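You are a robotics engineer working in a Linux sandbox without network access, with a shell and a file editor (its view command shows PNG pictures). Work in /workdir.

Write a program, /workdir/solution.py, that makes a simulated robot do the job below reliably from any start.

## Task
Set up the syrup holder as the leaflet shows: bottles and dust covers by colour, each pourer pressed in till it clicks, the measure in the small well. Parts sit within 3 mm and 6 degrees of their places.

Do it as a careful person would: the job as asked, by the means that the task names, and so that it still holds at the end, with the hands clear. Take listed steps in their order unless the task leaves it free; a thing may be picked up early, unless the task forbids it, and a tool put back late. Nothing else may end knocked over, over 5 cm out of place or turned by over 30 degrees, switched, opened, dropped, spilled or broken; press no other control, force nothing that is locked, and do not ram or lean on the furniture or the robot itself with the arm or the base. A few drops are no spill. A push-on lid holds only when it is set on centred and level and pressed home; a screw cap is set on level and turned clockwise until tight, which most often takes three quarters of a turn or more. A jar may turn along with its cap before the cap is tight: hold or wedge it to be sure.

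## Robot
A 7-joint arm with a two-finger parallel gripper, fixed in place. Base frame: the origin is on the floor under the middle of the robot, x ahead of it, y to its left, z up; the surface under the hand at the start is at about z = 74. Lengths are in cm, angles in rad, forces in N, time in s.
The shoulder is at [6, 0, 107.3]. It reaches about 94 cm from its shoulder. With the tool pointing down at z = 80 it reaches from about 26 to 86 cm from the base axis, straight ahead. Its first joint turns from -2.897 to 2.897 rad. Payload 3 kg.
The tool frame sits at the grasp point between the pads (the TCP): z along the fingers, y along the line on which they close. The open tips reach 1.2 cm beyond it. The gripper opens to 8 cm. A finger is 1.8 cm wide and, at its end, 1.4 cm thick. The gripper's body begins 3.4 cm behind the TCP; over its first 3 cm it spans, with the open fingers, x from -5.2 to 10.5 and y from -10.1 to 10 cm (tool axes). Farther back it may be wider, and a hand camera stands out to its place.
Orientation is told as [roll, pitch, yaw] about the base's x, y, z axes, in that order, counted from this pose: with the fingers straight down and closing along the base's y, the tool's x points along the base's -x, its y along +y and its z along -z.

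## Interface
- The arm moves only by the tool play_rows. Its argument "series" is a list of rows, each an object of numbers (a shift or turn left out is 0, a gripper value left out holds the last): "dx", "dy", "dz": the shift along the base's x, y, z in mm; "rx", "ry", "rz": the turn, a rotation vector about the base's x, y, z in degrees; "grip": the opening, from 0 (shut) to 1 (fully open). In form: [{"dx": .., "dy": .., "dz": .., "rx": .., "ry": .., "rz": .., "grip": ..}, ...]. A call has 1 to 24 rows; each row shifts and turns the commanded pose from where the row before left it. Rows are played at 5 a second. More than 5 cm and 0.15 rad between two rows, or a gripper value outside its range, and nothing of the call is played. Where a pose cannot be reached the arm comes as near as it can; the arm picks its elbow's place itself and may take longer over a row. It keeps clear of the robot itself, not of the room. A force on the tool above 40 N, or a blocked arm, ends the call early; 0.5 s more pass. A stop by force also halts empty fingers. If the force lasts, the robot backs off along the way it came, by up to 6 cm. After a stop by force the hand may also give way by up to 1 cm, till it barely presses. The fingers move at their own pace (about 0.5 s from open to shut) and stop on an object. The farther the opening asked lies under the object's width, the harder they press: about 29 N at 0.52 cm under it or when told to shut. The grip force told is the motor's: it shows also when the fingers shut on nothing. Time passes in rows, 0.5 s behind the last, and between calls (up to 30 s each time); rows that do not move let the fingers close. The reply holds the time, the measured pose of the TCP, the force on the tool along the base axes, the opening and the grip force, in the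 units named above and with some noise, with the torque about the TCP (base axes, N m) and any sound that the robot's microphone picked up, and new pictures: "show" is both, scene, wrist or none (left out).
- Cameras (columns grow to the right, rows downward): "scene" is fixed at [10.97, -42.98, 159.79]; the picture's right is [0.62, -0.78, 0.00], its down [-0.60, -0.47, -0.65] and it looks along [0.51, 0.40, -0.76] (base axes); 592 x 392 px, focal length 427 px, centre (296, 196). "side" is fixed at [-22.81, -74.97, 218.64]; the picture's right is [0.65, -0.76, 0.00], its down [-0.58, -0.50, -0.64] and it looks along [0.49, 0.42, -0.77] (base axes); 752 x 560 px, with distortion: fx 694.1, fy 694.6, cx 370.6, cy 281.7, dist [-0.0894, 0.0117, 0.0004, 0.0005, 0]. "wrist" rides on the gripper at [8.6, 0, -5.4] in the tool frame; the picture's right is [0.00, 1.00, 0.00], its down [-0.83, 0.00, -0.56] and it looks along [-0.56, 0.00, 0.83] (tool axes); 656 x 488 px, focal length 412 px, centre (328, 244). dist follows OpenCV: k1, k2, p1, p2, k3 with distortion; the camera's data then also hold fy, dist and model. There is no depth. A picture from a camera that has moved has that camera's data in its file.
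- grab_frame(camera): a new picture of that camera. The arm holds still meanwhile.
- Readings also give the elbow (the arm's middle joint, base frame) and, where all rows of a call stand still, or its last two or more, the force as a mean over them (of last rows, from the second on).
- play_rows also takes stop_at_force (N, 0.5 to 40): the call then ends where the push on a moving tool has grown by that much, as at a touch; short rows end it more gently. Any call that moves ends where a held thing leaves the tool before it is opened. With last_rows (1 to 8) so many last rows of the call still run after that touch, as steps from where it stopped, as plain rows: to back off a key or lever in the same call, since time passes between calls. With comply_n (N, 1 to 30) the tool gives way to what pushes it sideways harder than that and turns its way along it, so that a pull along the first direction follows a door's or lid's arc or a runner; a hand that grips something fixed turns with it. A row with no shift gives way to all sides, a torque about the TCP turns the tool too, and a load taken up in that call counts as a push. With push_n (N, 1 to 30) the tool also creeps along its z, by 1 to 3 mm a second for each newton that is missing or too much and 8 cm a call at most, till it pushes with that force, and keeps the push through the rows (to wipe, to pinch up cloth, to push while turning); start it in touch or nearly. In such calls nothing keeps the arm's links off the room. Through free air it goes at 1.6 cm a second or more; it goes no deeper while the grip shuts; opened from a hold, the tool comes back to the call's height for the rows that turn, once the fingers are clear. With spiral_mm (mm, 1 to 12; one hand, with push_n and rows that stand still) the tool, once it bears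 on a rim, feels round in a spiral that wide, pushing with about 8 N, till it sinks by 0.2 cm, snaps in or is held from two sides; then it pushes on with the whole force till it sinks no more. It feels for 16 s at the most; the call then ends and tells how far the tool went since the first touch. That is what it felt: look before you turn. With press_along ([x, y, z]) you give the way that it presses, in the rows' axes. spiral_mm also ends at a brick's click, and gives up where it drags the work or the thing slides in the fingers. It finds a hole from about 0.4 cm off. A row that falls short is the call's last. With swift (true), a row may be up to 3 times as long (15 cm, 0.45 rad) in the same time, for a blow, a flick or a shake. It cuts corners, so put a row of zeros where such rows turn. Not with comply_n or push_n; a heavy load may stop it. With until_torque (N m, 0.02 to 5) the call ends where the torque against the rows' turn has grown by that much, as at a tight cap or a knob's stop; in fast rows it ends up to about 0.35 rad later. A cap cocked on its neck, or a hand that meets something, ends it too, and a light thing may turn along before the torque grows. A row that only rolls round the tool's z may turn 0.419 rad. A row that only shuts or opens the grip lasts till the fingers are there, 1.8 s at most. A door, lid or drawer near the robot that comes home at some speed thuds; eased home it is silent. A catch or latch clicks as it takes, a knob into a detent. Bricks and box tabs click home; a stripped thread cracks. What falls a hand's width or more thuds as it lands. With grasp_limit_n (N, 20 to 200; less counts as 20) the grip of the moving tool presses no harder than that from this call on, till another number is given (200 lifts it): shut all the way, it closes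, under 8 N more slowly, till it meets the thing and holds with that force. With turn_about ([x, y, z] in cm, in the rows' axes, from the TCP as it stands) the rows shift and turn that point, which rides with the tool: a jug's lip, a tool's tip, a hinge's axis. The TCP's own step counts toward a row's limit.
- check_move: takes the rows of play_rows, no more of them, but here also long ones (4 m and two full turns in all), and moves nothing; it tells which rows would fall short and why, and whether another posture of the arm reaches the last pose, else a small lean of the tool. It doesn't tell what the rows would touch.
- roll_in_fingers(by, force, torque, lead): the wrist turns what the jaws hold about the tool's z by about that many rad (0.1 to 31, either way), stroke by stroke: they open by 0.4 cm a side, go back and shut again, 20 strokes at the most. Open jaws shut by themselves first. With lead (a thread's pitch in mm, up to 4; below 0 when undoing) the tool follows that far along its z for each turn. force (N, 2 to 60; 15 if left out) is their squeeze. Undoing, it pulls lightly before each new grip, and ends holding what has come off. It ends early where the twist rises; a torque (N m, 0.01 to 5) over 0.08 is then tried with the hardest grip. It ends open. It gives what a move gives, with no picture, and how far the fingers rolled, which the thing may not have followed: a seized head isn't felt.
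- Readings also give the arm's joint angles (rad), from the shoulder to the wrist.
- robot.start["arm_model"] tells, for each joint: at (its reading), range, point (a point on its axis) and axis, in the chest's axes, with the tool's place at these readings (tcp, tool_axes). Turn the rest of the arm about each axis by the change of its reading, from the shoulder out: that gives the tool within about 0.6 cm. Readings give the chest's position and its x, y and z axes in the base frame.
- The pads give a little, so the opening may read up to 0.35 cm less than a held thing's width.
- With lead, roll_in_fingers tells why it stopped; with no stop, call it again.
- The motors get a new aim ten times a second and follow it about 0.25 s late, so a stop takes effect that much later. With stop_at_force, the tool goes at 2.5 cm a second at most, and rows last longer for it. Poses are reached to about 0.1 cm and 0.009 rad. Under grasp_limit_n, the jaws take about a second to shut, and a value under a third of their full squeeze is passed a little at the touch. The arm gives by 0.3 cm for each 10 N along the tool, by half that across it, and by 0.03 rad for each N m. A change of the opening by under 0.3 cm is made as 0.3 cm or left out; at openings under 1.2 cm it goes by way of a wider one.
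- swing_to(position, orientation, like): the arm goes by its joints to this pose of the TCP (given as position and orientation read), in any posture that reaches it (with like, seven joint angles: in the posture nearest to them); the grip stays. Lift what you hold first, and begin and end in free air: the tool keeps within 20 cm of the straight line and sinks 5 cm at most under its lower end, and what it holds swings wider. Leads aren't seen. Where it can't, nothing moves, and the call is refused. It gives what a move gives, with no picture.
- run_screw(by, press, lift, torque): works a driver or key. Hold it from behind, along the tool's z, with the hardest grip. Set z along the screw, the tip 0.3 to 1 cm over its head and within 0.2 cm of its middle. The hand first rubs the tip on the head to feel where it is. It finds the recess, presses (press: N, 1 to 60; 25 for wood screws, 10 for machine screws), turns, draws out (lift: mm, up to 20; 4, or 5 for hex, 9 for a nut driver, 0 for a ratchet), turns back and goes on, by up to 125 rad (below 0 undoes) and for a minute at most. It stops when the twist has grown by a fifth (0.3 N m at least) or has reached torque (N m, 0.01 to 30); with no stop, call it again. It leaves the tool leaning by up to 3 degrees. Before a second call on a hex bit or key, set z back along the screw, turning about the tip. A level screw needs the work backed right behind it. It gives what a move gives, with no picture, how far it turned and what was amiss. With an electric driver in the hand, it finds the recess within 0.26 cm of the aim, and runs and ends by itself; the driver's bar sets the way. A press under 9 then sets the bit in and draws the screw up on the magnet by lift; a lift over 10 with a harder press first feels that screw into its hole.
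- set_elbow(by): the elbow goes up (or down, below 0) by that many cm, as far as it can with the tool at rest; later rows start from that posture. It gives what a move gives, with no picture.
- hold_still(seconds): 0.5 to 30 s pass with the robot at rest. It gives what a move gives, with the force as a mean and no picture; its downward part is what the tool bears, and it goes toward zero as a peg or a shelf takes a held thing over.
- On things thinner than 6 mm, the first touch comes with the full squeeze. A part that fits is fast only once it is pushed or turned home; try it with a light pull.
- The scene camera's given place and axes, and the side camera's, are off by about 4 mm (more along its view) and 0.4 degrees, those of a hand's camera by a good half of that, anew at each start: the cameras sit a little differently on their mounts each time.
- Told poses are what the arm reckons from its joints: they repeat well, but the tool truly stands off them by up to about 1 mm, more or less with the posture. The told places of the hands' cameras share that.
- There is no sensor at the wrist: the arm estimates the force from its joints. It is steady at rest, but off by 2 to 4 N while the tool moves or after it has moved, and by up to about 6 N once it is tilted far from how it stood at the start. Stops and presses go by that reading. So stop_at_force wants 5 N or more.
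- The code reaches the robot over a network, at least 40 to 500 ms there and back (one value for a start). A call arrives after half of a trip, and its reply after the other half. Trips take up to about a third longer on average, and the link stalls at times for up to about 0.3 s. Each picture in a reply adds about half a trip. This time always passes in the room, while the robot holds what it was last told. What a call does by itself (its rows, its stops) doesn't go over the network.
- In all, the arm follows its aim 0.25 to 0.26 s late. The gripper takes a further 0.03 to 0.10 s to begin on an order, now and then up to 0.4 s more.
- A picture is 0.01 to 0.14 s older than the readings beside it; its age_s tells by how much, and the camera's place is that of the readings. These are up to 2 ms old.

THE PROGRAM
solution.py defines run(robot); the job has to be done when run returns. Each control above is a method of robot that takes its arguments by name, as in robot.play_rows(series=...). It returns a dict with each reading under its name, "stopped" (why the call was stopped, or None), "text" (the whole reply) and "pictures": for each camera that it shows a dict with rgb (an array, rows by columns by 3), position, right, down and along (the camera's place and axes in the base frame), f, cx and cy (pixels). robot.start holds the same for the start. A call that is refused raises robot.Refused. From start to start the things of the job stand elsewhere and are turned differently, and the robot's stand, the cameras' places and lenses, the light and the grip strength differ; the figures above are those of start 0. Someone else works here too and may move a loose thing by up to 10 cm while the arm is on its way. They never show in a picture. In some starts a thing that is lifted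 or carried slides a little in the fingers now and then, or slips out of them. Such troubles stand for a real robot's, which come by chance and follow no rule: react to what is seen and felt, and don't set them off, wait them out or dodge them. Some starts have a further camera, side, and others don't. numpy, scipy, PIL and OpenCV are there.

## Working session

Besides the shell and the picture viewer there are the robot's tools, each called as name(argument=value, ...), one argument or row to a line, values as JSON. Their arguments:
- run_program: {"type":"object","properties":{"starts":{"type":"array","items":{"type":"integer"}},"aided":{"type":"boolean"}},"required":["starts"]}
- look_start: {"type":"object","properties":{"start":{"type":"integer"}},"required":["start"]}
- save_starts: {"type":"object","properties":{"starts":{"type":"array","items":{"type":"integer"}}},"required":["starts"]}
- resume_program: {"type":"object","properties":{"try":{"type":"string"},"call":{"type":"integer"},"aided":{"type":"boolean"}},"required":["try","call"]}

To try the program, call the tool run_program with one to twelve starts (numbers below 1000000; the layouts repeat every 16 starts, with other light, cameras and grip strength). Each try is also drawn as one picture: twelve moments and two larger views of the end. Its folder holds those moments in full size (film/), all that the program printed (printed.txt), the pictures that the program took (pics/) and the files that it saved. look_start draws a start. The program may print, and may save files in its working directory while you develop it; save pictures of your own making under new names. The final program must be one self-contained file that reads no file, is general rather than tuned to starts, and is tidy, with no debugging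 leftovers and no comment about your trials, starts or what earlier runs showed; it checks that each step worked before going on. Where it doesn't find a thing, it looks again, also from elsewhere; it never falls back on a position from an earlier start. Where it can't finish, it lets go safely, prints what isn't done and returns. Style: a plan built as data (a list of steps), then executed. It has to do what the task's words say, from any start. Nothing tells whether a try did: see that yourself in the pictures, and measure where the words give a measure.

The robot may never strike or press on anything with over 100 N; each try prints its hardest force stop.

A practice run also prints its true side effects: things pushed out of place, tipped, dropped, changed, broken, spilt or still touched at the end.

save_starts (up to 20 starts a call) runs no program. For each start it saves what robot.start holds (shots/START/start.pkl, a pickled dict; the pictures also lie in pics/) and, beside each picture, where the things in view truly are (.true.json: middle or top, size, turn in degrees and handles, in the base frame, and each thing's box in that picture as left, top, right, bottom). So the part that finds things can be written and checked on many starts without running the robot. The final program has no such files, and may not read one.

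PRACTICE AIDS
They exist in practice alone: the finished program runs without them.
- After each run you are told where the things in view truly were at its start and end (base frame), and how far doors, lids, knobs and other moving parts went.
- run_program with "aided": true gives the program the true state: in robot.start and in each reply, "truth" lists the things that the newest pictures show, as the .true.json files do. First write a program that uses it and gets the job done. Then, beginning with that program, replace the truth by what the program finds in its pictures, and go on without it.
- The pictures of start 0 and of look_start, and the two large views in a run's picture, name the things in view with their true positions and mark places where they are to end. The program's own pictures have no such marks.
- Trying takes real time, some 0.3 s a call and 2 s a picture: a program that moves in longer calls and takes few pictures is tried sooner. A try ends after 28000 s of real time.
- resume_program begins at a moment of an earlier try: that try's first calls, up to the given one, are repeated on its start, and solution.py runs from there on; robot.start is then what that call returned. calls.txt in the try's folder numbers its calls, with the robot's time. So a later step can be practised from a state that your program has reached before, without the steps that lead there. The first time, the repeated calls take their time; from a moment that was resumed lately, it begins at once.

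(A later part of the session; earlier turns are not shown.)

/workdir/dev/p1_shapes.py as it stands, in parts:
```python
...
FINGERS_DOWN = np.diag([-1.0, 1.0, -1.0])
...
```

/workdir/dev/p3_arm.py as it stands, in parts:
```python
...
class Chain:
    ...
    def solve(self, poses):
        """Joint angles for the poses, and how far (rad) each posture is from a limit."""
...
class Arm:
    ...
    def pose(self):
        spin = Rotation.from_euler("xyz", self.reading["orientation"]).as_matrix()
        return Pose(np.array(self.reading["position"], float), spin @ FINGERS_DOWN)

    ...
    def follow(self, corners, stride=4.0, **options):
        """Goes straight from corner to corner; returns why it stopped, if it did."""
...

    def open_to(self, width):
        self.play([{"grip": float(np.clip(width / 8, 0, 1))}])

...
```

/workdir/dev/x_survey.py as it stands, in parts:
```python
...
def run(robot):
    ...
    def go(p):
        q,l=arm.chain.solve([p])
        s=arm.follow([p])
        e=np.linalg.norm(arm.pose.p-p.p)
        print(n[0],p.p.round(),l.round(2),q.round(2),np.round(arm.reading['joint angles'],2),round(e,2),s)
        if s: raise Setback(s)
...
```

run_program(
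  starts=[232,233,234,235,236,237,238,239],
  aided=true,
)

```text
start 232: the program ran to its end; ended at 55 s after 29 calls; force stops 0; side effects: none; picture: runs/011_start232/film.png
truly, at the start (base frame, cm): red syrup bottle middle [72.4, -26.2, 82.0], turned 155.0 degrees; red dust cover middle [45.0, -8.1, 77.9], turned -171.0 degrees; yellow syrup bottle middle [64.6, 32.6, 82.0], turned -73.0 degrees; yellow dust cover middle [57.6, -2.2, 77.9], turned -37.0 degrees; green syrup bottle middle [56.2, -19.2, 82.0], turned 126.0 degrees; green dust cover middle [38.7, -8.9, 77.9], turned 33.0 degrees; purple syrup bottle middle [74.7, 27.5, 82.0], turned 163.0 degrees; purple dust cover middle [51.6, -6.4, 77.9], turned -89.0 degrees; copper thimble measure middle [52.6, 32.2, 77.1], turned -111.0 degrees; steel pourer middle [46.1, 19.5, 75.3], turned -120.0 degrees; steel pourer middle [57.6, 16.2, 78.3], turned -90.0 degrees; steel pourer middle [53.5, 10.6, 75.3], turned -177.0 degrees; steel pourer middle [45.7, 5.0, 75.3], turned -123.0 degrees
truly, at the end (base frame, cm): red syrup bottle middle [72.4, -26.2, 82.0], turned 155.0 degrees; red dust cover middle [45.0, -8.1, 77.9], turned -171.0 degrees; yellow syrup bottle middle [64.6, 32.6, 82.0], turned -73.0 degrees; yellow dust cover middle [57.6, -2.2, 77.9], turned -37.0 degrees; green syrup bottle middle [56.2, -19.2, 82.0], turned 126.0 degrees; green dust cover middle [38.7, -8.9, 77.9], turned 33.0 degrees; purple syrup bottle middle [74.7, 27.5, 82.0], turned 163.0 degrees; purple dust cover middle [51.6, -6.4, 77.9], turned -89.0 degrees; copper thimble measure middle [52.6, 32.2, 77.1], turned -111.0 degrees; steel pourer middle [46.1, 19.5, 75.3], turned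 -120.0 degrees; steel pourer middle [57.6, 16.2, 78.3], turned -90.0 degrees; steel pourer middle [53.5, 10.6, 75.3], turned -177.0 degrees; steel pourer middle [45.7, 5.0, 75.3], turned -123.0 degrees; pourer block middle [57.6, 13.7, 75.3], turned -90.0 degrees
0 [ 37. -41. 118.] [1.26] [[-0.92 -0.02 -0.    1.78 -0.02  1.59 -0.08]] [-0.16 -0.03 -0.75  1.78 -0.03  1.6  -0.07] 0.08 None
1 [ 53. -15. 118.] [1.19] [[-0.31 -0.08 -0.    1.85 -0.01  1.58 -0.03]] [ 0.12 -0.09 -0.4   1.85 -0.04  1.58  0.  ] 0.05 None
2 [ 53.  15. 118.] [1.19] [[ 0.31 -0.08  0.    1.85  0.01  1.58  0.03]] [ 0.38 -0.08 -0.07  1.85 -0.    1.58  0.03] 0.06 None
3 [ 37.  41. 118.] [1.26] [[ 0.92 -0.02  0.    1.78  0.02  1.59  0.08]] [ 0.66 -0.02  0.26  1.78  0.02  1.6   0.07] 0.09 None
4 [ 50. -17. 110.] [0.76] [[-0.37 -0.24  0.    2.27  0.    1.11 -0.03]] [ 0.13 -0.28 -0.48  2.27 -0.13  1.12  0.08] 0.09 None
5 [ 59.  -8. 108.] [0.93] [[-0.15 -0.05  0.    2.1   0.    1.09  1.07]] [ 0.16 -0.05 -0.3   2.1  -0.02  1.09  1.08] 0.15 None
6 [ 60.  19. 105.] [0.35] [[0.33 0.08 0.   2.03 0.   1.03 1.72]] [ 0.37  0.09 -0.04  2.03  0.    1.03  1.73] 0.05 None
7 [60.  5. 94.] [0.79] [[0.09 0.15 0.   2.25 0.   0.74 0.09]] [ 0.16  0.16 -0.07  2.24  0.02  0.75  0.07] 0.13 None
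8 [ 62.  -9. 105.] [1.01] [[-0.16  0.09  0.    2.02  0.    1.03 -1.73]] [-0.06  0.09 -0.1   2.02  0.02  1.03 -1.75] 0.13 None
9 [ 50.  27. 110.] [0.9] [[ 0.55 -0.12  0.    2.14  0.    1.12  0.2 ]] [ 0.22 -0.12  0.32  2.13  0.04  1.13  0.18] 0.04 None
10 [ 59.  18. 108.] [1.01] [[ 0.32  0.02  0.    2.03  0.    1.1  -0.9 ]] [ 0.14  0.02  0.18  2.02  0.    1.1  -0.91] 0.11 None
11 [ 53.  25. 108.] [0.67] [[ 0.53 -0.19  0.    2.37 -0.45  0.67 -2.12]] [ 0.29 -0.2   0.24  2.38 -0.39  0.65 -2.17] 0.07 None
12 [ 62.   5. 100.] [0.62] [[ 0.08 -0.   -0.    2.42 -0.34  0.32 -2.59]] [ 0.11 -0.   -0.04  2.42 -0.34  0.32 -2.58] 0.09 None
13 [ 53. -16. 108.] [0.48] [[-0.32 -0.33  0.01  2.55 -0.18  0.5  -2.79]] [-0.07 -0.34 -0.25  2.54 -0.34  0.52 -2.69] 0.09 None

start 233: the program ran to its end; ended at 58 s after 29 calls; force stops 0; side effects: none; picture: runs/011_start233/film.png
truly, at the start (base frame, cm): red syrup bottle middle [80.7, -36.2, 82.0], turned -63.0 degrees; red dust cover middle [50.3, -31.8, 77.9], turned -41.0 degrees; yellow syrup bottle middle [68.1, 13.5, 82.0], turned -43.0 degrees; yellow dust cover middle [47.9, -20.0, 77.9], turned 37.0 degrees; green syrup bottle middle [58.8, -35.8, 82.0], turned 93.0 degrees; green dust cover middle [43.3, -38.5, 77.9], turned -156.0 degrees; purple syrup bottle middle [79.0, 16.8, 82.0], turned 146.0 degrees; purple dust cover middle [57.5, -21.8, 77.9], turned -85.0 degrees; copper thimble measure middle [41.8, 11.9, 77.1], turned -149.0 degrees; steel pourer middle [50.5, 13.1, 75.3], turned 15.0 degrees; steel pourer middle [58.9, 6.3, 78.3], turned -90.0 degrees; steel pourer middle [51.9, -0.5, 75.3], turned -115.0 degrees; steel pourer middle [51.1, -19.4, 75.8], turned -5.0 degrees; brass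 spacer middle [47.7, 46.0, 78.6], turned -90.0 degrees; blue reservoir middle [39.9, 49.0, 78.2], turned -90.0 degrees; brass spacer middle [47.7, 51.0, 78.6], turned -90.0 degrees
truly, at the end (base frame, cm): red syrup bottle middle [80.7, -36.2, 82.0], turned -63.0 degrees; red dust cover middle [50.3, -31.8, 77.9], turned -41.0 degrees; yellow syrup bottle middle [68.1, 13.5, 82.0], turned -43.0 degrees; yellow dust cover middle [47.9, -20.0, 77.9], turned 37.0 degrees; green syrup bottle middle [58.8, -35.8, 82.0], turned 93.0 degrees; green dust cover middle [43.3, -38.5, 77.9], turned -156.0 degrees; purple syrup bottle middle [79.0, 16.8, 82.0], turned 146.0 degrees; purple dust cover middle [57.5, -21.8, 77.9], turned -85.0 degrees; copper thimble measure middle [41.8, 11.9, 77.1], turned -149.0 degrees; steel pourer middle [50.5, 13.1, 75.3], turned 15.0 degrees; steel pourer middle [58.9, 6.3, 78.3], turned -90.0 degrees; steel pourer middle [51.9, -0.5, 75.3], turned -115.0 degrees; steel pourer middle [51.1, -19.4, 75.8], turned -5.0 degrees
0 [ 37.  41. 118.] [1.26] [[ 0.92 -0.02  0.    1.78  0.02  1.59  0.08]] [ 0.78 -0.02  0.14  1.78  0.02  1.59  0.08] 0.08 None
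1 [ 53.  15. 118.] [1.19] [[ 0.31 -0.08  0.    1.85  0.01  1.58  0.03]] [ 0.46 -0.08 -0.14  1.85 -0.    1.58  0.04] 0.06 None
2 [ 53. -15. 118.] [1.19] [[-0.31 -0.08 -0.    1.85 -0.01  1.58 -0.03]] [ 0.14 -0.08 -0.43  1.84 -0.04  1.59 -0.  ] 0.06 None
3 [ 37. -41. 118.] [1.26] [[-0.92 -0.02 -0.    1.78 -0.02  1.59 -0.08]] [-0.09 -0.04 -0.82  1.78 -0.04  1.59 -0.06] 0.07 None
4 [ 50. -32. 110.] [1.01] [[-0.62 -0.02  0.    2.03 -0.    1.14 -0.27]] [ 0.05 -0.03 -0.66  2.03 -0.02  1.14 -0.25] 0.06 None
5 [ 59. -23. 108.] [1.09] [[-0.4   0.08  0.    1.94 -0.    1.12  0.82]] [ 0.14  0.1  -0.56  1.94  0.06  1.12  0.78] 0.09 None
6 [ 60.   4. 105.] [0.61] [[ 0.07  0.01  0.    2.12 -0.    1.01  1.47]] [ 0.37  0.01 -0.3   2.12 -0.    1.    1.47] 0.11 None
7 [ 60. -10.  94.] [0.83] [[-0.18  0.18  0.    2.21 -0.    0.76 -0.18]] [ 0.22  0.2  -0.41  2.2   0.12  0.76 -0.27] 0.08 None
8 [ 63. -24. 105.] [1.19] [[-0.4   0.22  0.    1.85 -0.    1.08 -1.97]] [-0.08  0.22 -0.34  1.85  0.09  1.08 -2.02] 0.13 None
9 [ 50.  12. 110.] [0.73] [[ 0.27 -0.28  0.    2.31 -0.    1.11 -0.08]] [ 0.19 -0.28  0.08  2.31  0.01  1.11 -0.09] 0.11 None
10 [ 59.   3. 108.] [0.93] [[ 0.06 -0.05  0.    2.11 -0.    1.09 -1.16]] [ 0.16 -0.05 -0.11  2.1  -0.    1.1  -1.16] 0.16 None
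11 [ 53.  10. 108.] [0.48] [[ 0.22 -0.36  0.01  2.56 -0.32  0.56 -2.5 ]] [ 0.39 -0.36 -0.16  2.55 -0.41  0.58 -2.43] 0.12 None
12 [ 62. -10. 100.] [0.51] [[-0.17  0.02 -0.    2.41 -0.    0.28 -3.14]] [ 0.36  0.02 -0.53  2.4   0.04  0.28 -3.17] 0.04 None
13 [ 53. -30. 108.] [0.43] [[-0.57 -0.13 -0.    2.36  0.04  0.48 -3.22]] [ 0.12 -0.18 -0.69  2.35 -0.18  0.49 -3.07] 0.05 None

start 234: the program ran to its end; ended at 48 s after 30 calls; force stops 0; side effects: none; picture: runs/011_start234/film.png
truly, at the start (base frame, cm): red syrup bottle middle [29.1, -75.2, 82.0], turned -119.0 degrees; red dust cover middle [17.9, -61.1, 77.9], turned -32.0 degrees; yellow syrup bottle middle [64.1, -42.8, 82.0], turned -144.0 degrees; yellow dust cover middle [26.5, -34.1, 77.9], turned 115.0 degrees; green syrup bottle middle [20.6, -69.1, 82.0], turned -150.0 degrees; green dust cover middle [24.4, -57.5, 77.9], turned -32.0 degrees; purple syrup bottle middle [69.9, -23.5, 82.0], turned -171.0 degrees; purple dust cover middle [17.0, -42.1, 77.9], turned -49.0 degrees; copper thimble measure middle [56.7, -18.1, 77.1], turned 125.0 degrees; steel pourer middle [50.4, -33.6, 75.3], turned -168.0 degrees; steel pourer middle [36.1, -24.9, 75.3], turned 54.0 degrees; steel pourer middle [41.7, -44.2, 75.9], turned 8.0 degrees; steel pourer middle [36.7, -40.2, 78.3], turned -135.0 degrees; pourer block middle [42.0, -34.9, 75.3], turned -135.0 degrees; brass spacer middle [69.8, 2.3, 78.6], turned -135.0 degrees
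truly, at the end (base frame, cm): red syrup bottle middle [29.1, -75.2, 82.0], turned -119.0 degrees; red dust cover middle [17.9, -61.1, 77.9], turned -32.0 degrees; yellow syrup bottle middle [64.1, -42.8, 82.0], turned -144.0 degrees; yellow dust cover middle [26.5, -34.1, 77.9], turned 115.0 degrees; green syrup bottle middle [20.6, -69.1, 82.0], turned -150.0 degrees; green dust cover middle [24.4, -57.5, 77.9], turned -32.0 degrees; purple syrup bottle middle [69.9, -23.5, 82.0], turned -171.0 degrees; purple dust cover middle [17.0, -42.1, 77.9], turned -49.0 degrees; copper thimble measure middle [56.7, -18.1, 77.1], turned 125.0 degrees; steel pourer middle [50.4, -33.6, 75.3], turned -168.0 degrees; steel pourer middle [36.1, -24.9, 75.3], turned 54.0 degrees; steel pourer middle [41.7, -44.2, 75.9], turned 8.0 degrees; steel pourer middle [36.7, -40.2, 78.3], turned -135.0 degrees; pourer block middle [42.0, -34.9, 75.3], turned -135.0 degrees
0 [ 37. -41. 118.] [1.26] [[-0.92 -0.02 -0.    1.78 -0.02  1.59 -0.08]] [ 0.04 -0.04 -0.94  1.78 -0.04  1.6  -0.06] 0.11 None
1 [ 53. -15. 118.] [1.19] [[-0.31 -0.08 -0.    1.85 -0.01  1.58 -0.03]] [ 0.29 -0.1  -0.57  1.85 -0.05  1.58  0.01] 0.08 None
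2 [ 53.  15. 118.] [1.19] [[ 0.31 -0.08  0.    1.85  0.01  1.58  0.03]] [ 0.54 -0.08 -0.22  1.84 -0.01  1.59  0.04] 0.07 None
3 [ 37.  41. 118.] [1.26] [[ 0.92 -0.02  0.    1.78  0.02  1.59  0.08]] [ 0.8  -0.02  0.12  1.78  0.02  1.59  0.08] 0.03 None
4 [ 17. -55. 110.] [1.05] [[-1.38  0.01 -0.    1.99  0.    1.14 -0.25]] [ 0.39 -0.8  -1.42  1.92 -0.8   1.43  0.3 ] 0.15 None
5 [ 29. -54. 108.] [1.15] [[-1.17  0.12 -0.    1.89  0.    1.13  0.84]] [ 0.73 -0.58 -1.67  1.86 -0.61  1.28  1.25] 0.1 None
6 [ 49. -36. 105.] [0.6] [[-0.71  0.06 -0.    2.05  0.    1.02  1.48]] [ 1.09 -0.44 -1.67  2.02 -0.49  1.12  1.82] 0.09 None
7 [ 39. -46.  94.] [0.89] [[-0.95  0.22 -0.    2.14  0.    0.77 -0.16]] [ 0.95 -0.84 -1.76  2.07 -0.95  1.12  0.44] 0.08 None
8 [ 31. -58. 105.] [1.25] [[-1.16  0.26 -0.    1.79  0.    1.09 -1.95]] [ 0.87 -1.04 -1.55  1.71 -1.05  1.52 -1.36] 0.08 None
9 [ 48. -24. 110.] [0.79] [[-0.51 -0.22 -0.    2.25  0.    1.11 -0.08]] [ 0.82 -0.65 -1.14  2.22 -0.61  1.28  0.4 ] 0.09 None
10 [ 47. -36. 108.] [0.99] [[-0.72  0.   -0.    2.04  0.    1.1  -1.16]] [ 1.02 -0.83 -1.42  1.98 -0.83  1.4  -0.58] 0.12 None
11 [ 48. -27. 108.] [0.53] [[-0.56 -0.3   0.01  2.5  -0.32  0.55 -2.49]] [ 0.91 -1.07 -1.16  2.4  -1.37  1.31 -1.86] 0.12 None
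12 [ 41. -47. 100.] [0.55] [[-0.94  0.07 -0.    2.35 -0.03  0.29 -3.1 ]] [ 0.76 -1.23 -1.47  2.22 -1.57  1.14 -2.26] 0.1 None
13 [ 20. -56. 108.] [0.47] [[-1.33 -0.1  -0.    2.32  0.02  0.49 -3.18]] [ 0.34 -1.23 -1.29  2.2  -1.44  1.28 -2.34] 0.04 None

start 235: the program ran to its end; ended at 54 s after 29 calls; force stops 0; side effects: none; picture: runs/011_start235/film.png
truly, at the start (base frame, cm): red syrup bottle middle [80.3, 41.0, 82.0], turned -28.0 degrees; red dust cover middle [44.8, 24.5, 77.9], turned 114.0 degrees; yellow syrup bottle middle [54.8, 64.4, 82.0], turned -44.0 degrees; yellow dust cover middle [53.7, 32.5, 77.9], turned -121.0 degrees; green syrup bottle middle [75.7, 25.8, 82.0], turned -157.0 degrees; green dust cover middle [66.6, 10.7, 77.9], turned -178.0 degrees; purple syrup bottle middle [49.8, 76.7, 82.0], turned -41.0 degrees; purple dust cover middle [62.4, 30.7, 77.9], turned 8.0 degrees; copper thimble measure middle [38.4, 70.0, 77.1], turned 138.0 degrees; steel pourer middle [36.7, 61.2, 75.3], turned 86.0 degrees; steel pourer middle [41.4, 38.4, 75.3], turned 52.0 degrees; steel pourer middle [49.0, 47.9, 75.3], turned 32.0 degrees; steel pourer middle [54.8, 45.3, 75.9], turned 102.0 degrees; pourer block middle [45.5, 45.5, 75.3], turned -45.0 degrees; brass spacer middle [8.3, 73.3, 78.6], turned -45.0 degrees; blue reservoir middle [0.6, 69.9, 78.2], turned -45.0 degrees
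truly, at the end (base frame, cm): red syrup bottle middle [80.3, 41.0, 82.0], turned -28.0 degrees; red dust cover middle [44.8, 24.5, 77.9], turned 114.0 degrees; yellow syrup bottle middle [54.8, 64.4, 82.0], turned -44.0 degrees; yellow dust cover middle [53.7, 32.5, 77.9], turned -121.0 degrees; green syrup bottle middle [75.7, 25.8, 82.0], turned -157.0 degrees; green dust cover middle [66.6, 10.7, 77.9], turned -178.0 degrees; purple syrup bottle middle [49.8, 76.7, 82.0], turned -41.0 degrees; purple dust cover middle [62.4, 30.7, 77.9], turned 8.0 degrees; copper thimble measure middle [38.4, 70.0, 77.1], turned 138.0 degrees; steel pourer middle [36.7, 61.2, 75.3], turned 86.0 degrees; steel pourer middle [41.4, 38.4, 75.3], turned 52.0 degrees; steel pourer middle [49.0, 47.9, 75.3], turned 32.0 degrees; steel pourer middle [54.8, 45.3, 75.9], turned 102.0 degrees; pourer block middle [45.5, 45.5, 75.3], turned -45.0 degrees
0 [ 37.  41. 118.] [1.26] [[ 0.92 -0.02  0.    1.78  0.02  1.59  0.08]] [ 1.04 -0.02 -0.12  1.78  0.02  1.59  0.08] 0.03 None
1 [ 53.  15. 118.] [1.19] [[ 0.31 -0.08  0.    1.85  0.01  1.58  0.03]] [ 0.7  -0.08 -0.38  1.84 -0.02  1.59  0.06] 0.08 None
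2 [ 53. -15. 118.] [1.19] [[-0.31 -0.08 -0.    1.85 -0.01  1.58 -0.03]] [ 0.47 -0.11 -0.74  1.84 -0.06  1.59  0.02] 0.06 None
3 [ 37. -41. 118.] [1.26] [[-0.92 -0.02 -0.    1.78 -0.02  1.59 -0.08]] [ 0.22 -0.05 -1.11  1.78 -0.06  1.59 -0.04] 0.07 None
4 [ 65.  20. 110.] [1.31] [[ 0.33  0.22 -0.    1.72 -0.    1.2  -0.11]] [ 0.75  0.24 -0.48  1.72  0.12  1.21 -0.19] 0.07 None
5 [ 65.  33. 108.] [1.12] [[ 0.51  0.38 -0.    1.52 -0.    1.24  0.94]] [ 0.89  0.43 -0.48  1.51  0.2   1.25  0.83] 0.12 None
6 [ 47.  52. 105.] [0.56] [[ 0.91  0.37 -0.    1.63 -0.    1.14  1.52]] [ 1.24  0.39 -0.39  1.63  0.16  1.14  1.43] 0.03 None
7 [56. 42. 94.] [1.26] [[ 0.7   0.47 -0.    1.76 -0.    0.91 -0.09]] [ 0.9   0.48 -0.23  1.76  0.13  0.92 -0.18] 0.11 None
8 [ 68.  34. 105.] [0.97] [[ 0.51  0.53 -0.    1.37 -0.    1.23 -1.85]] [ 0.55  0.53 -0.05  1.38  0.02  1.23 -1.86] 0.09 None
9 [ 34.  51. 110.] [1.15] [[ 1.07  0.09 -0.    1.89 -0.    1.16 -0.06]] [ 0.97  0.09  0.1   1.89 -0.01  1.16 -0.04] 0.13 None
10 [ 47.  51. 108.] [1.23] [[ 0.9   0.31 -0.    1.63 -0.    1.2  -1.11]] [ 0.86  0.31  0.04  1.63 -0.01  1.21 -1.11] 0.08 None
11 [ 38.  52. 108.] [0.87] [[ 1.05  0.01 -0.    2.17 -0.32  0.59 -2.47]] [ 0.84  0.01  0.2   2.17 -0.34  0.59 -2.46] 0.01 None
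12 [ 58.  44. 100.] [0.68] [[ 0.71  0.31 -0.    2.   -0.1   0.4  -2.97]] [ 0.62  0.31  0.08  2.   -0.14  0.41 -2.94] 0.08 None
13 [ 66.  23. 108.] [0.68] [[ 0.38  0.1  -0.    2.07 -0.09  0.54 -2.96]] [ 0.4   0.1  -0.02  2.07 -0.08  0.54 -2.98] 0.11 None

start 236: the program ran to its end; ended at 49 s after 29 calls; force stops 0; side effects: none; picture: runs/011_start236/film.png
truly, at the start (base frame, cm): red syrup bottle middle [84.1, -36.6, 82.0], turned -44.0 degrees; red dust cover middle [60.8, -26.2, 77.9], turned 0.0 degrees; yellow syrup bottle middle [71.1, 21.3, 82.0], turned 138.0 degrees; yellow dust cover middle [62.8, -17.2, 77.9], turned 60.0 degrees; green syrup bottle middle [71.6, -38.2, 82.0], turned 107.0 degrees; green dust cover middle [57.1, -39.8, 77.9], turned -120.0 degrees; purple syrup bottle middle [91.2, 19.2, 82.0], turned 179.0 degrees; purple dust cover middle [45.6, -15.8, 77.9], turned 48.0 degrees; copper thimble measure middle [53.5, 7.5, 77.1], turned -108.0 degrees; steel pourer middle [70.0, 12.6, 75.3], turned 32.0 degrees; steel pourer middle [65.0, 1.5, 75.3], turned -108.0 degrees; steel pourer middle [53.5, -11.8, 78.3], turned -94.0 degrees; steel pourer middle [64.4, -7.1, 75.3], turned -135.0 degrees; pourer block middle [53.7, -9.3, 75.3], turned -94.0 degrees
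truly, at the end (base frame, cm): red syrup bottle middle [84.1, -36.6, 82.0], turned -44.0 degrees; red dust cover middle [60.8, -26.2, 77.9], turned 0.0 degrees; yellow syrup bottle middle [71.1, 21.3, 82.0], turned 138.0 degrees; yellow dust cover middle [62.8, -17.2, 77.9], turned 60.0 degrees; green syrup bottle middle [71.6, -38.2, 82.0], turned 107.0 degrees; green dust cover middle [57.1, -39.8, 77.9], turned -120.0 degrees; purple syrup bottle middle [91.2, 19.2, 82.0], turned 179.0 degrees; purple dust cover middle [45.6, -15.8, 77.9], turned 48.0 degrees; copper thimble measure middle [53.5, 7.5, 77.1], turned -108.0 degrees; steel pourer middle [70.0, 12.6, 75.3], turned 32.0 degrees; steel pourer middle [65.0, 1.5, 75.3], turned -108.0 degrees; steel pourer middle [53.5, -11.8, 78.3], turned -94.0 degrees; steel pourer middle [64.4, -7.1, 75.3], turned -135.0 degrees; pourer block middle [53.7, -9.3, 75.3], turned -94.0 degrees
0 [ 37. -41. 118.] [1.26] [[-0.92 -0.02 -0.    1.78 -0.02  1.59 -0.08]] [-0.48 -0.02 -0.44  1.77 -0.02  1.6  -0.08] 0.13 None
1 [ 53. -15. 118.] [1.19] [[-0.31 -0.08 -0.    1.85 -0.01  1.58 -0.03]] [-0.18 -0.08 -0.12  1.85 -0.02  1.58 -0.02] 0.07 None
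2 [ 53.  15. 118.] [1.19] [[ 0.31 -0.08  0.    1.85  0.01  1.58  0.03]] [ 0.11 -0.08  0.19  1.85  0.02  1.59  0.01] 0.11 None
3 [ 37.  41. 118.] [1.26] [[ 0.92 -0.02  0.    1.78  0.02  1.59  0.08]] [ 0.41 -0.02  0.5   1.78  0.02  1.59  0.08] 0.09 None
4 [ 55. -32. 110.] [1.16] [[-0.59  0.1   0.    1.88  0.    1.16 -0.24]] [-0.27  0.1  -0.34  1.88  0.04  1.17 -0.26] 0.08 None
5 [ 64. -23. 108.] [1.24] [[-0.38  0.21  0.    1.77  0.    1.16  0.84]] [-0.11  0.22 -0.3   1.77  0.07  1.16  0.8 ] 0.1 None
6 [ 65.   3. 105.] [0.62] [[0.06 0.14 0.   1.95 0.   1.05 1.45]] [ 0.17  0.14 -0.12  1.96  0.02  1.04  1.44] 0.04 None
7 [ 64. -10.  94.] [1.] [[-0.18  0.3   0.    2.04  0.    0.81 -0.17]] [-0.1   0.29 -0.08  2.04  0.03  0.8  -0.2 ] 0.11 None
8 [ 67. -24. 105.] [1.25] [[-0.38  0.35  0.    1.66  0.    1.13 -1.95]] [-0.41  0.35  0.04  1.66 -0.02  1.14 -1.94] 0.05 None
9 [ 55.  12. 110.] [0.86] [[ 0.24 -0.15  0.    2.18  0.    1.12 -0.11]] [-0.06 -0.16  0.29  2.18  0.05  1.12 -0.14] 0.12 None
10 [ 64.   2. 108.] [1.09] [[ 0.04  0.08  0.    1.95  0.    1.12 -1.18]] [-0.13  0.08  0.18  1.94 -0.02  1.12 -1.17] 0.11 None
11 [ 58.   9. 108.] [0.6] [[ 0.19 -0.23  0.    2.44 -0.3   0.54 -2.54]] [ 0.04 -0.23  0.16  2.44 -0.23  0.53 -2.58] 0.15 None
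12 [ 67. -10. 100.] [0.52] [[-0.17  0.14 -0.    2.25 -0.01  0.32 -3.13]] [-0.12  0.14 -0.05  2.25  0.    0.32 -3.14] 0.05 None
13 [ 58. -31. 108.] [0.49] [[-0.54 -0.02  0.    2.22  0.01  0.5  -3.16]] [-0.31 -0.02 -0.23  2.22  0.01  0.5  -3.16] 0.07 None

start 237: the program ran to its end; ended at 46 s after 29 calls; force stops 0; side effects: none; picture: runs/011_start237/film.png
truly, at the start (base frame, cm): red syrup bottle middle [75.1, -26.3, 82.0], turned 75.0 degrees; red dust cover middle [55.3, -20.5, 77.9], turned -89.0 degrees; yellow syrup bottle middle [69.8, 28.6, 82.0], turned -4.0 degrees; yellow dust cover middle [52.2, -12.1, 77.9], turned -93.0 degrees; green syrup bottle middle [66.9, -30.8, 82.0], turned 21.0 degrees; green dust cover middle [33.5, -22.7, 77.9], turned -170.0 degrees; purple syrup bottle middle [75.2, 17.0, 82.0], turned 88.0 degrees; purple dust cover middle [42.6, -15.8, 77.9], turned -115.0 degrees; copper thimble measure middle [61.2, 25.2, 77.1], turned -16.0 degrees; steel pourer middle [45.3, 11.2, 75.3], turned 116.0 degrees; steel pourer middle [60.5, 8.3, 75.3], turned -93.0 degrees; steel pourer middle [47.3, -5.0, 75.3], turned -4.0 degrees; steel pourer middle [51.0, -6.3, 75.3], turned -142.0 degrees; pourer block middle [54.4, 5.0, 75.3], turned -90.0 degrees; leaflet middle [90.6, -5.5, 87.3], turned -91.0 degrees
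truly, at the end (base frame, cm): red syrup bottle middle [75.1, -26.3, 82.0], turned 75.0 degrees; red dust cover middle [55.3, -20.5, 77.9], turned -89.0 degrees; yellow syrup bottle middle [69.8, 28.6, 82.0], turned -4.0 degrees; yellow dust cover middle [52.2, -12.1, 77.9], turned -93.0 degrees; green syrup bottle middle [66.9, -30.8, 82.0], turned 21.0 degrees; green dust cover middle [33.5, -22.7, 77.9], turned -170.0 degrees; purple syrup bottle middle [75.2, 17.0, 82.0], turned 88.0 degrees; purple dust cover middle [42.6, -15.8, 77.9], turned -115.0 degrees; copper thimble measure middle [61.2, 25.2, 77.1], turned -16.0 degrees; steel pourer middle [45.3, 11.2, 75.3], turned 116.0 degrees; steel pourer middle [60.5, 8.3, 75.3], turned -93.0 degrees; steel pourer middle [47.3, -5.0, 75.3], turned -4.0 degrees; steel pourer middle [51.0, -6.3, 75.3], turned -142.0 degrees; pourer block middle [54.4, 5.0, 75.3], turned -90.0 degrees
0 [ 37. -41. 118.] [1.26] [[-0.92 -0.02 -0.    1.78 -0.02  1.59 -0.08]] [-0.13 -0.02 -0.78  1.77 -0.03  1.6  -0.06] 0.11 None
1 [ 53. -15. 118.] [1.19] [[-0.31 -0.08 -0.    1.85 -0.01  1.58 -0.03]] [ 0.14 -0.09 -0.43  1.85 -0.04  1.59 -0.  ] 0.06 None
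2 [ 53.  15. 118.] [1.19] [[ 0.31 -0.08  0.    1.85  0.01  1.58  0.03]] [ 0.5  -0.08 -0.18  1.85 -0.01  1.58  0.04] 0.09 None
3 [ 37.  41. 118.] [1.26] [[ 0.92 -0.02  0.    1.78  0.02  1.59  0.08]] [ 0.76 -0.02  0.16  1.78  0.02  1.59  0.08] 0.06 None
4 [ 50. -27. 110.] [0.91] [[-0.55 -0.11  0.    2.13  0.    1.12 -0.21]] [ 0.14 -0.14 -0.67  2.13 -0.09  1.13 -0.14] 0.09 None
5 [ 59. -18. 108.] [1.02] [[-0.33  0.02  0.    2.02  0.    1.1   0.89]] [ 0.19  0.02 -0.52  2.02  0.01  1.1   0.89] 0.02 None
6 [ 60.   9. 105.] [0.53] [[0.16 0.01 0.   2.12 0.   1.01 1.55]] [ 0.4   0.01 -0.25  2.12  0.    1.    1.54] 0.08 None
7 [60. -5. 94.] [0.79] [[-0.09  0.15  0.    2.25  0.    0.74 -0.1 ]] [ 0.3   0.16 -0.39  2.24  0.09  0.75 -0.16] 0.1 None
8 [ 62. -19. 105.] [1.1] [[-0.32  0.16  0.    1.93  0.    1.05 -1.9 ]] [ 0.02  0.17 -0.36  1.93  0.07  1.05 -1.94] 0.16 None
9 [ 50.  17. 110.] [0.76] [[ 0.37 -0.25  0.    2.28  0.    1.11  0.02]] [ 0.28 -0.25  0.09  2.28  0.02  1.11  0.  ] 0.03 None
10 [ 59.   8. 108.] [0.93] [[ 0.15 -0.05  0.    2.11  0.    1.09 -1.08]] [ 0.24 -0.05 -0.09  2.1   0.    1.09 -1.08] 0.16 None
11 [ 53.  15. 108.] [0.51] [[ 0.33 -0.33  0.01  2.52 -0.37  0.59 -2.36]] [ 0.45 -0.33 -0.11  2.52 -0.44  0.6  -2.31] 0.12 None
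12 [ 62.  -5. 100.] [0.6] [[-0.09 -0.01 -0.    2.44 -0.12  0.28 -2.96]] [ 0.37 -0.01 -0.47  2.44 -0.13  0.28 -2.96] 0.02 None
13 [ 53. -26. 108.] [0.55] [[-0.5  -0.21  0.    2.44 -0.02  0.48 -3.1 ]] [ 0.12 -0.26 -0.62  2.43 -0.31  0.51 -2.9 ] 0.09 None

start 238: the program ran to its end; ended at 43 s after 29 calls; force stops 0; side effects: none; picture: runs/011_start238/film.png
truly, at the start (base frame, cm): red syrup bottle middle [75.1, -34.6, 82.0], turned -140.0 degrees; red dust cover middle [62.6, -26.8, 77.9], turned -164.0 degrees; yellow syrup bottle middle [74.4, 15.5, 82.0], turned 97.0 degrees; yellow dust cover middle [47.2, -8.9, 77.9], turned -175.0 degrees; green syrup bottle middle [76.2, -17.3, 82.0], turned -103.0 degrees; green dust cover middle [56.3, -25.9, 77.9], turned 173.0 degrees; purple syrup bottle middle [71.9, 27.6, 82.0], turned -29.0 degrees; purple dust cover middle [58.7, -13.7, 77.9], turned 156.0 degrees; copper thimble measure middle [58.2, 28.0, 77.1], turned -44.0 degrees; steel pourer middle [47.4, 16.1, 75.3], turned 96.0 degrees; steel pourer middle [39.7, -4.5, 75.3], turned 178.0 degrees; steel pourer middle [49.3, 8.7, 75.3], turned 35.0 degrees; steel pourer middle [60.3, -1.9, 75.3], turned -13.0 degrees; brass spacer middle [47.7, 51.0, 78.6], turned -90.0 degrees; blue reservoir middle [39.9, 54.0, 78.2], turned -90.0 degrees; brass spacer middle [47.7, 56.0, 78.6], turned -90.0 degrees
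truly, at the end (base frame, cm): red syrup bottle middle [75.1, -34.6, 82.0], turned -140.0 degrees; red dust cover middle [62.6, -26.8, 77.9], turned -164.0 degrees; yellow syrup bottle middle [74.4, 15.5, 82.0], turned 97.0 degrees; yellow dust cover middle [47.2, -8.9, 77.9], turned -175.0 degrees; green syrup bottle middle [76.2, -17.3, 82.0], turned -103.0 degrees; green dust cover middle [56.3, -25.9, 77.9], turned 173.0 degrees; purple syrup bottle middle [71.9, 27.6, 82.0], turned -29.0 degrees; purple dust cover middle [58.7, -13.7, 77.9], turned 156.0 degrees; copper thimble measure middle [58.2, 28.0, 77.1], turned -44.0 degrees; steel pourer middle [47.4, 16.1, 75.3], turned 96.0 degrees; steel pourer middle [39.7, -4.5, 75.3], turned 178.0 degrees; steel pourer middle [49.3, 8.7, 75.3], turned 35.0 degrees; steel pourer middle [60.3, -1.9, 75.3], turned -13.0 degrees; pourer block middle [54.4, 5.0, 75.3], turned -90.0 degrees
0 [ 37.  41. 118.] [1.26] [[ 0.92 -0.02  0.    1.78  0.02  1.59  0.08]] [ 0.82 -0.02  0.1   1.77  0.02  1.6   0.08] 0.06 None
1 [ 53.  15. 118.] [1.19] [[ 0.31 -0.08  0.    1.85  0.01  1.58  0.03]] [ 0.5  -0.08 -0.18  1.84 -0.    1.59  0.03] 0.03 None
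2 [ 53. -15. 118.] [1.19] [[-0.31 -0.08 -0.    1.85 -0.01  1.58 -0.03]] [ 0.26 -0.1  -0.54  1.85 -0.05  1.58  0.01] 0.05 None
3 [ 37. -41. 118.] [1.26] [[-0.92 -0.02 -0.    1.78 -0.02  1.59 -0.08]] [-0.07 -0.03 -0.84  1.78 -0.04  1.59 -0.06] 0.1 None
4 [ 50. -27. 110.] [0.92] [[-0.55 -0.09  0.    2.11  0.    1.12 -0.2 ]] [ 0.11 -0.12 -0.63  2.12 -0.08  1.13 -0.14] 0.15 None
5 [ 59. -18. 108.] [1.03] [[-0.33  0.03 -0.    2.    0.    1.1   0.89]] [ 0.17  0.04 -0.5   2.    0.03  1.1   0.88] 0.08 None
6 [ 60.   8. 105.] [0.53] [[ 0.15  0.03 -0.    2.1   0.    1.01  1.55]] [ 0.39  0.03 -0.23  2.1   0.    1.01  1.54] 0.08 None
7 [60. -5. 94.] [0.81] [[-0.1   0.16  0.    2.23 -0.    0.75 -0.1 ]] [ 0.28  0.18 -0.38  2.22  0.1   0.76 -0.17] 0.1 None
8 [ 63. -19. 105.] [1.12] [[-0.33  0.17  0.    1.91  0.    1.06 -1.9 ]] [-0.    0.18 -0.34  1.92  0.07  1.05 -1.95] 0.08 None
9 [ 50.  17. 110.] [0.77] [[ 0.36 -0.24  0.    2.27  0.    1.11  0.01]] [ 0.27 -0.24  0.09  2.26  0.02  1.12 -0.  ] 0.11 None
10 [ 59.   8. 108.] [0.94] [[ 0.14 -0.04  0.    2.09  0.    1.09 -1.08]] [ 0.22 -0.04 -0.08  2.09 -0.    1.09 -1.08] 0.17 None
11 [ 53.  15. 108.] [0.52] [[ 0.32 -0.31  0.01  2.51 -0.37  0.59 -2.37]] [ 0.39 -0.31 -0.06  2.5  -0.4   0.6  -2.34] 0.16 None
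12 [ 62.  -5. 100.] [0.61] [[-0.1   0.01 -0.    2.42 -0.12  0.28 -2.96]] [ 0.3   0.01 -0.39  2.42 -0.1   0.28 -2.98] 0.01 None
13 [ 53. -26. 108.] [0.55] [[-0.5  -0.2   0.    2.43 -0.02  0.48 -3.1 ]] [ 0.06 -0.24 -0.56  2.42 -0.26  0.5  -2.93] 0.09 None

start 239: the program ran to its end; ended at 45 s after 30 calls; force stops 0; side effects: none; picture: runs/011_start239/film.png
truly, at the start (base frame, cm): red syrup bottle middle [39.7, -77.7, 82.0], turned -46.0 degrees; red dust cover middle [30.3, -51.3, 77.9], turned -37.0 degrees; yellow syrup bottle middle [67.9, -26.7, 82.0], turned 140.0 degrees; yellow dust cover middle [34.0, -31.9, 77.9], turned -143.0 degrees; green syrup bottle middle [31.7, -61.2, 82.0], turned -27.0 degrees; green dust cover middle [18.9, -47.8, 77.9], turned 142.0 degrees; purple syrup bottle middle [81.7, -34.6, 82.0], turned -84.0 degrees; purple dust cover middle [30.4, -38.4, 77.9], turned -61.0 degrees; copper thimble measure middle [67.7, -15.6, 77.1], turned 72.0 degrees; steel pourer middle [44.5, -15.8, 75.3], turned -3.0 degrees; steel pourer middle [56.4, -28.3, 75.3], turned 24.0 degrees; steel pourer middle [47.3, -29.6, 78.3], turned -135.0 degrees; steel pourer middle [38.9, -23.0, 75.3], turned -117.0 degrees; pourer block middle [49.1, -27.9, 75.3], turned -135.0 degrees
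truly, at the end (base frame, cm): red syrup bottle middle [39.7, -77.7, 82.0], turned -46.0 degrees; red dust cover middle [30.3, -51.3, 77.9], turned -37.0 degrees; yellow syrup bottle middle [67.9, -26.7, 82.0], turned 140.0 degrees; yellow dust cover middle [34.0, -31.9, 77.9], turned -143.0 degrees; green syrup bottle middle [31.7, -61.2, 82.0], turned -27.0 degrees; green dust cover middle [18.9, -47.8, 77.9], turned 142.0 degrees; purple syrup bottle middle [81.7, -34.6, 82.0], turned -84.0 degrees; purple dust cover middle [30.4, -38.4, 77.9], turned -61.0 degrees; copper thimble measure middle [67.7, -15.6, 77.1], turned 72.0 degrees; steel pourer middle [44.5, -15.8, 75.3], turned -3.0 degrees; steel pourer middle [56.4, -28.3, 75.3], turned 24.0 degrees; steel pourer middle [47.3, -29.6, 78.3], turned -135.0 degrees; steel pourer middle [38.9, -23.0, 75.3], turned -117.0 degrees; pourer block middle [49.1, -27.9, 75.3], turned -135.0 degrees
0 [ 37. -41. 118.] [1.26] [[-0.92 -0.02 -0.    1.78 -0.02  1.59 -0.08]] [-0.39 -0.02 -0.53  1.78 -0.02  1.59 -0.07] 0.08 None
1 [ 53. -15. 118.] [1.19] [[-0.31 -0.08 -0.    1.85 -0.01  1.58 -0.03]] [-0.09 -0.08 -0.2   1.85 -0.03  1.58 -0.01] 0.1 None
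2 [ 53.  15. 118.] [1.19] [[ 0.31 -0.08  0.    1.85  0.01  1.58  0.03]] [ 0.19 -0.08  0.11  1.85  0.02  1.58  0.02] 0.05 None
3 [ 37.  41. 118.] [1.26] [[ 0.92 -0.02  0.    1.78  0.02  1.59  0.08]] [ 0.48 -0.03  0.43  1.78  0.03  1.59  0.07] 0.07 None
4 [ 23. -48. 110.] [0.88] [[-1.22 -0.14  0.    2.16 -0.    1.12 -0.09]] [-0.28 -0.22 -0.89  2.15 -0.19  1.14  0.06] 0.12 None
5 [ 36. -47. 108.] [1.03] [[-1.    0.03  0.    2.    0.    1.1   1.  ]] [-0.24  0.05 -0.78  2.    0.04  1.1   0.98] 0.04 None
6 [ 56. -29. 105.] [0.43] [[-0.53  0.11  0.    1.99  0.    1.04  1.65]] [-0.01  0.13 -0.54  2.    0.07  1.03  1.6 ] 0.06 None
7 [ 46. -39.  94.] [0.86] [[-0.77  0.2   0.    2.17  0.    0.77  0.01]] [-0.29  0.23 -0.49  2.16  0.16  0.78 -0.1 ] 0.13 None
8 [ 38. -51. 105.] [1.12] [[-1.01  0.17  0.    1.91  0.    1.06 -1.79]] [-0.58  0.18 -0.45  1.92  0.09  1.06 -1.85] 0.1 None
9 [ 55. -16. 110.] [0.9] [[-0.33 -0.12  0.    2.14 -0.    1.12  0.11]] [-0.24 -0.12 -0.08  2.14 -0.01  1.12  0.12] 0.05 None
10 [ 54. -29. 108.] [1.05] [[-0.54  0.04  0.    1.99  0.    1.11 -0.98]] [-0.33  0.05 -0.22  1.99  0.01  1.11 -0.99] 0.1 None
11 [ 55. -20. 108.] [0.66] [[-0.35 -0.19  0.    2.38 -0.42  0.63 -2.23]] [-0.2  -0.2  -0.15  2.38 -0.46  0.65 -2.2 ] 0.13 None
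12 [ 48. -40. 100.] [0.67] [[-0.78  0.05 -0.    2.36 -0.25  0.31 -2.74]] [-0.35  0.05 -0.43  2.37 -0.19  0.3  -2.78] 0.09 None
13 [ 27. -49. 108.] [0.58] [[-1.17 -0.23  0.    2.46 -0.13  0.49 -2.89]] [-0.57 -0.27 -0.59  2.44 -0.42  0.52 -2.69] 0.09 None
```

```bash
cd /workdir; python3 - <<'E'
s=open('dev/p3_arm.py').read()
s=s.replace('''    def open_to(self''','''    def swing(self, pose):
        """Goes by the joints, high over the table, to the pose with the elbow up."""
        angles = Rotation.from_matrix(pose.R @ FINGERS_DOWN).as_euler("xyz")
        try:
            self.reading = self.robot.swing_to(position=pose.p.tolist(), orientation=angles.tolist(),
                                               like=self.chain.solve([pose])[0][0].tolist())
        except self.robot.Refused:
            return self.follow([pose])
        return self.reading["stopped"]

    def open_to(self''')
open('dev/p3_arm.py','w').write(s)
s=open('dev/x_survey.py').read()
s=s.replace("s=arm.follow([p])","s=arm.swing(p) if n[0]<=4 else arm.follow([p])").replace("round(e,2),s)","round(e,2),s,file=open('log.txt','a'))")
open('dev/x_survey.py','w').write(s)
E
cat dev/p1_shapes.py dev/p2_vision.py dev/p3_arm.py dev/x_survey.py > solution.py
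```

```text
(no output)
```

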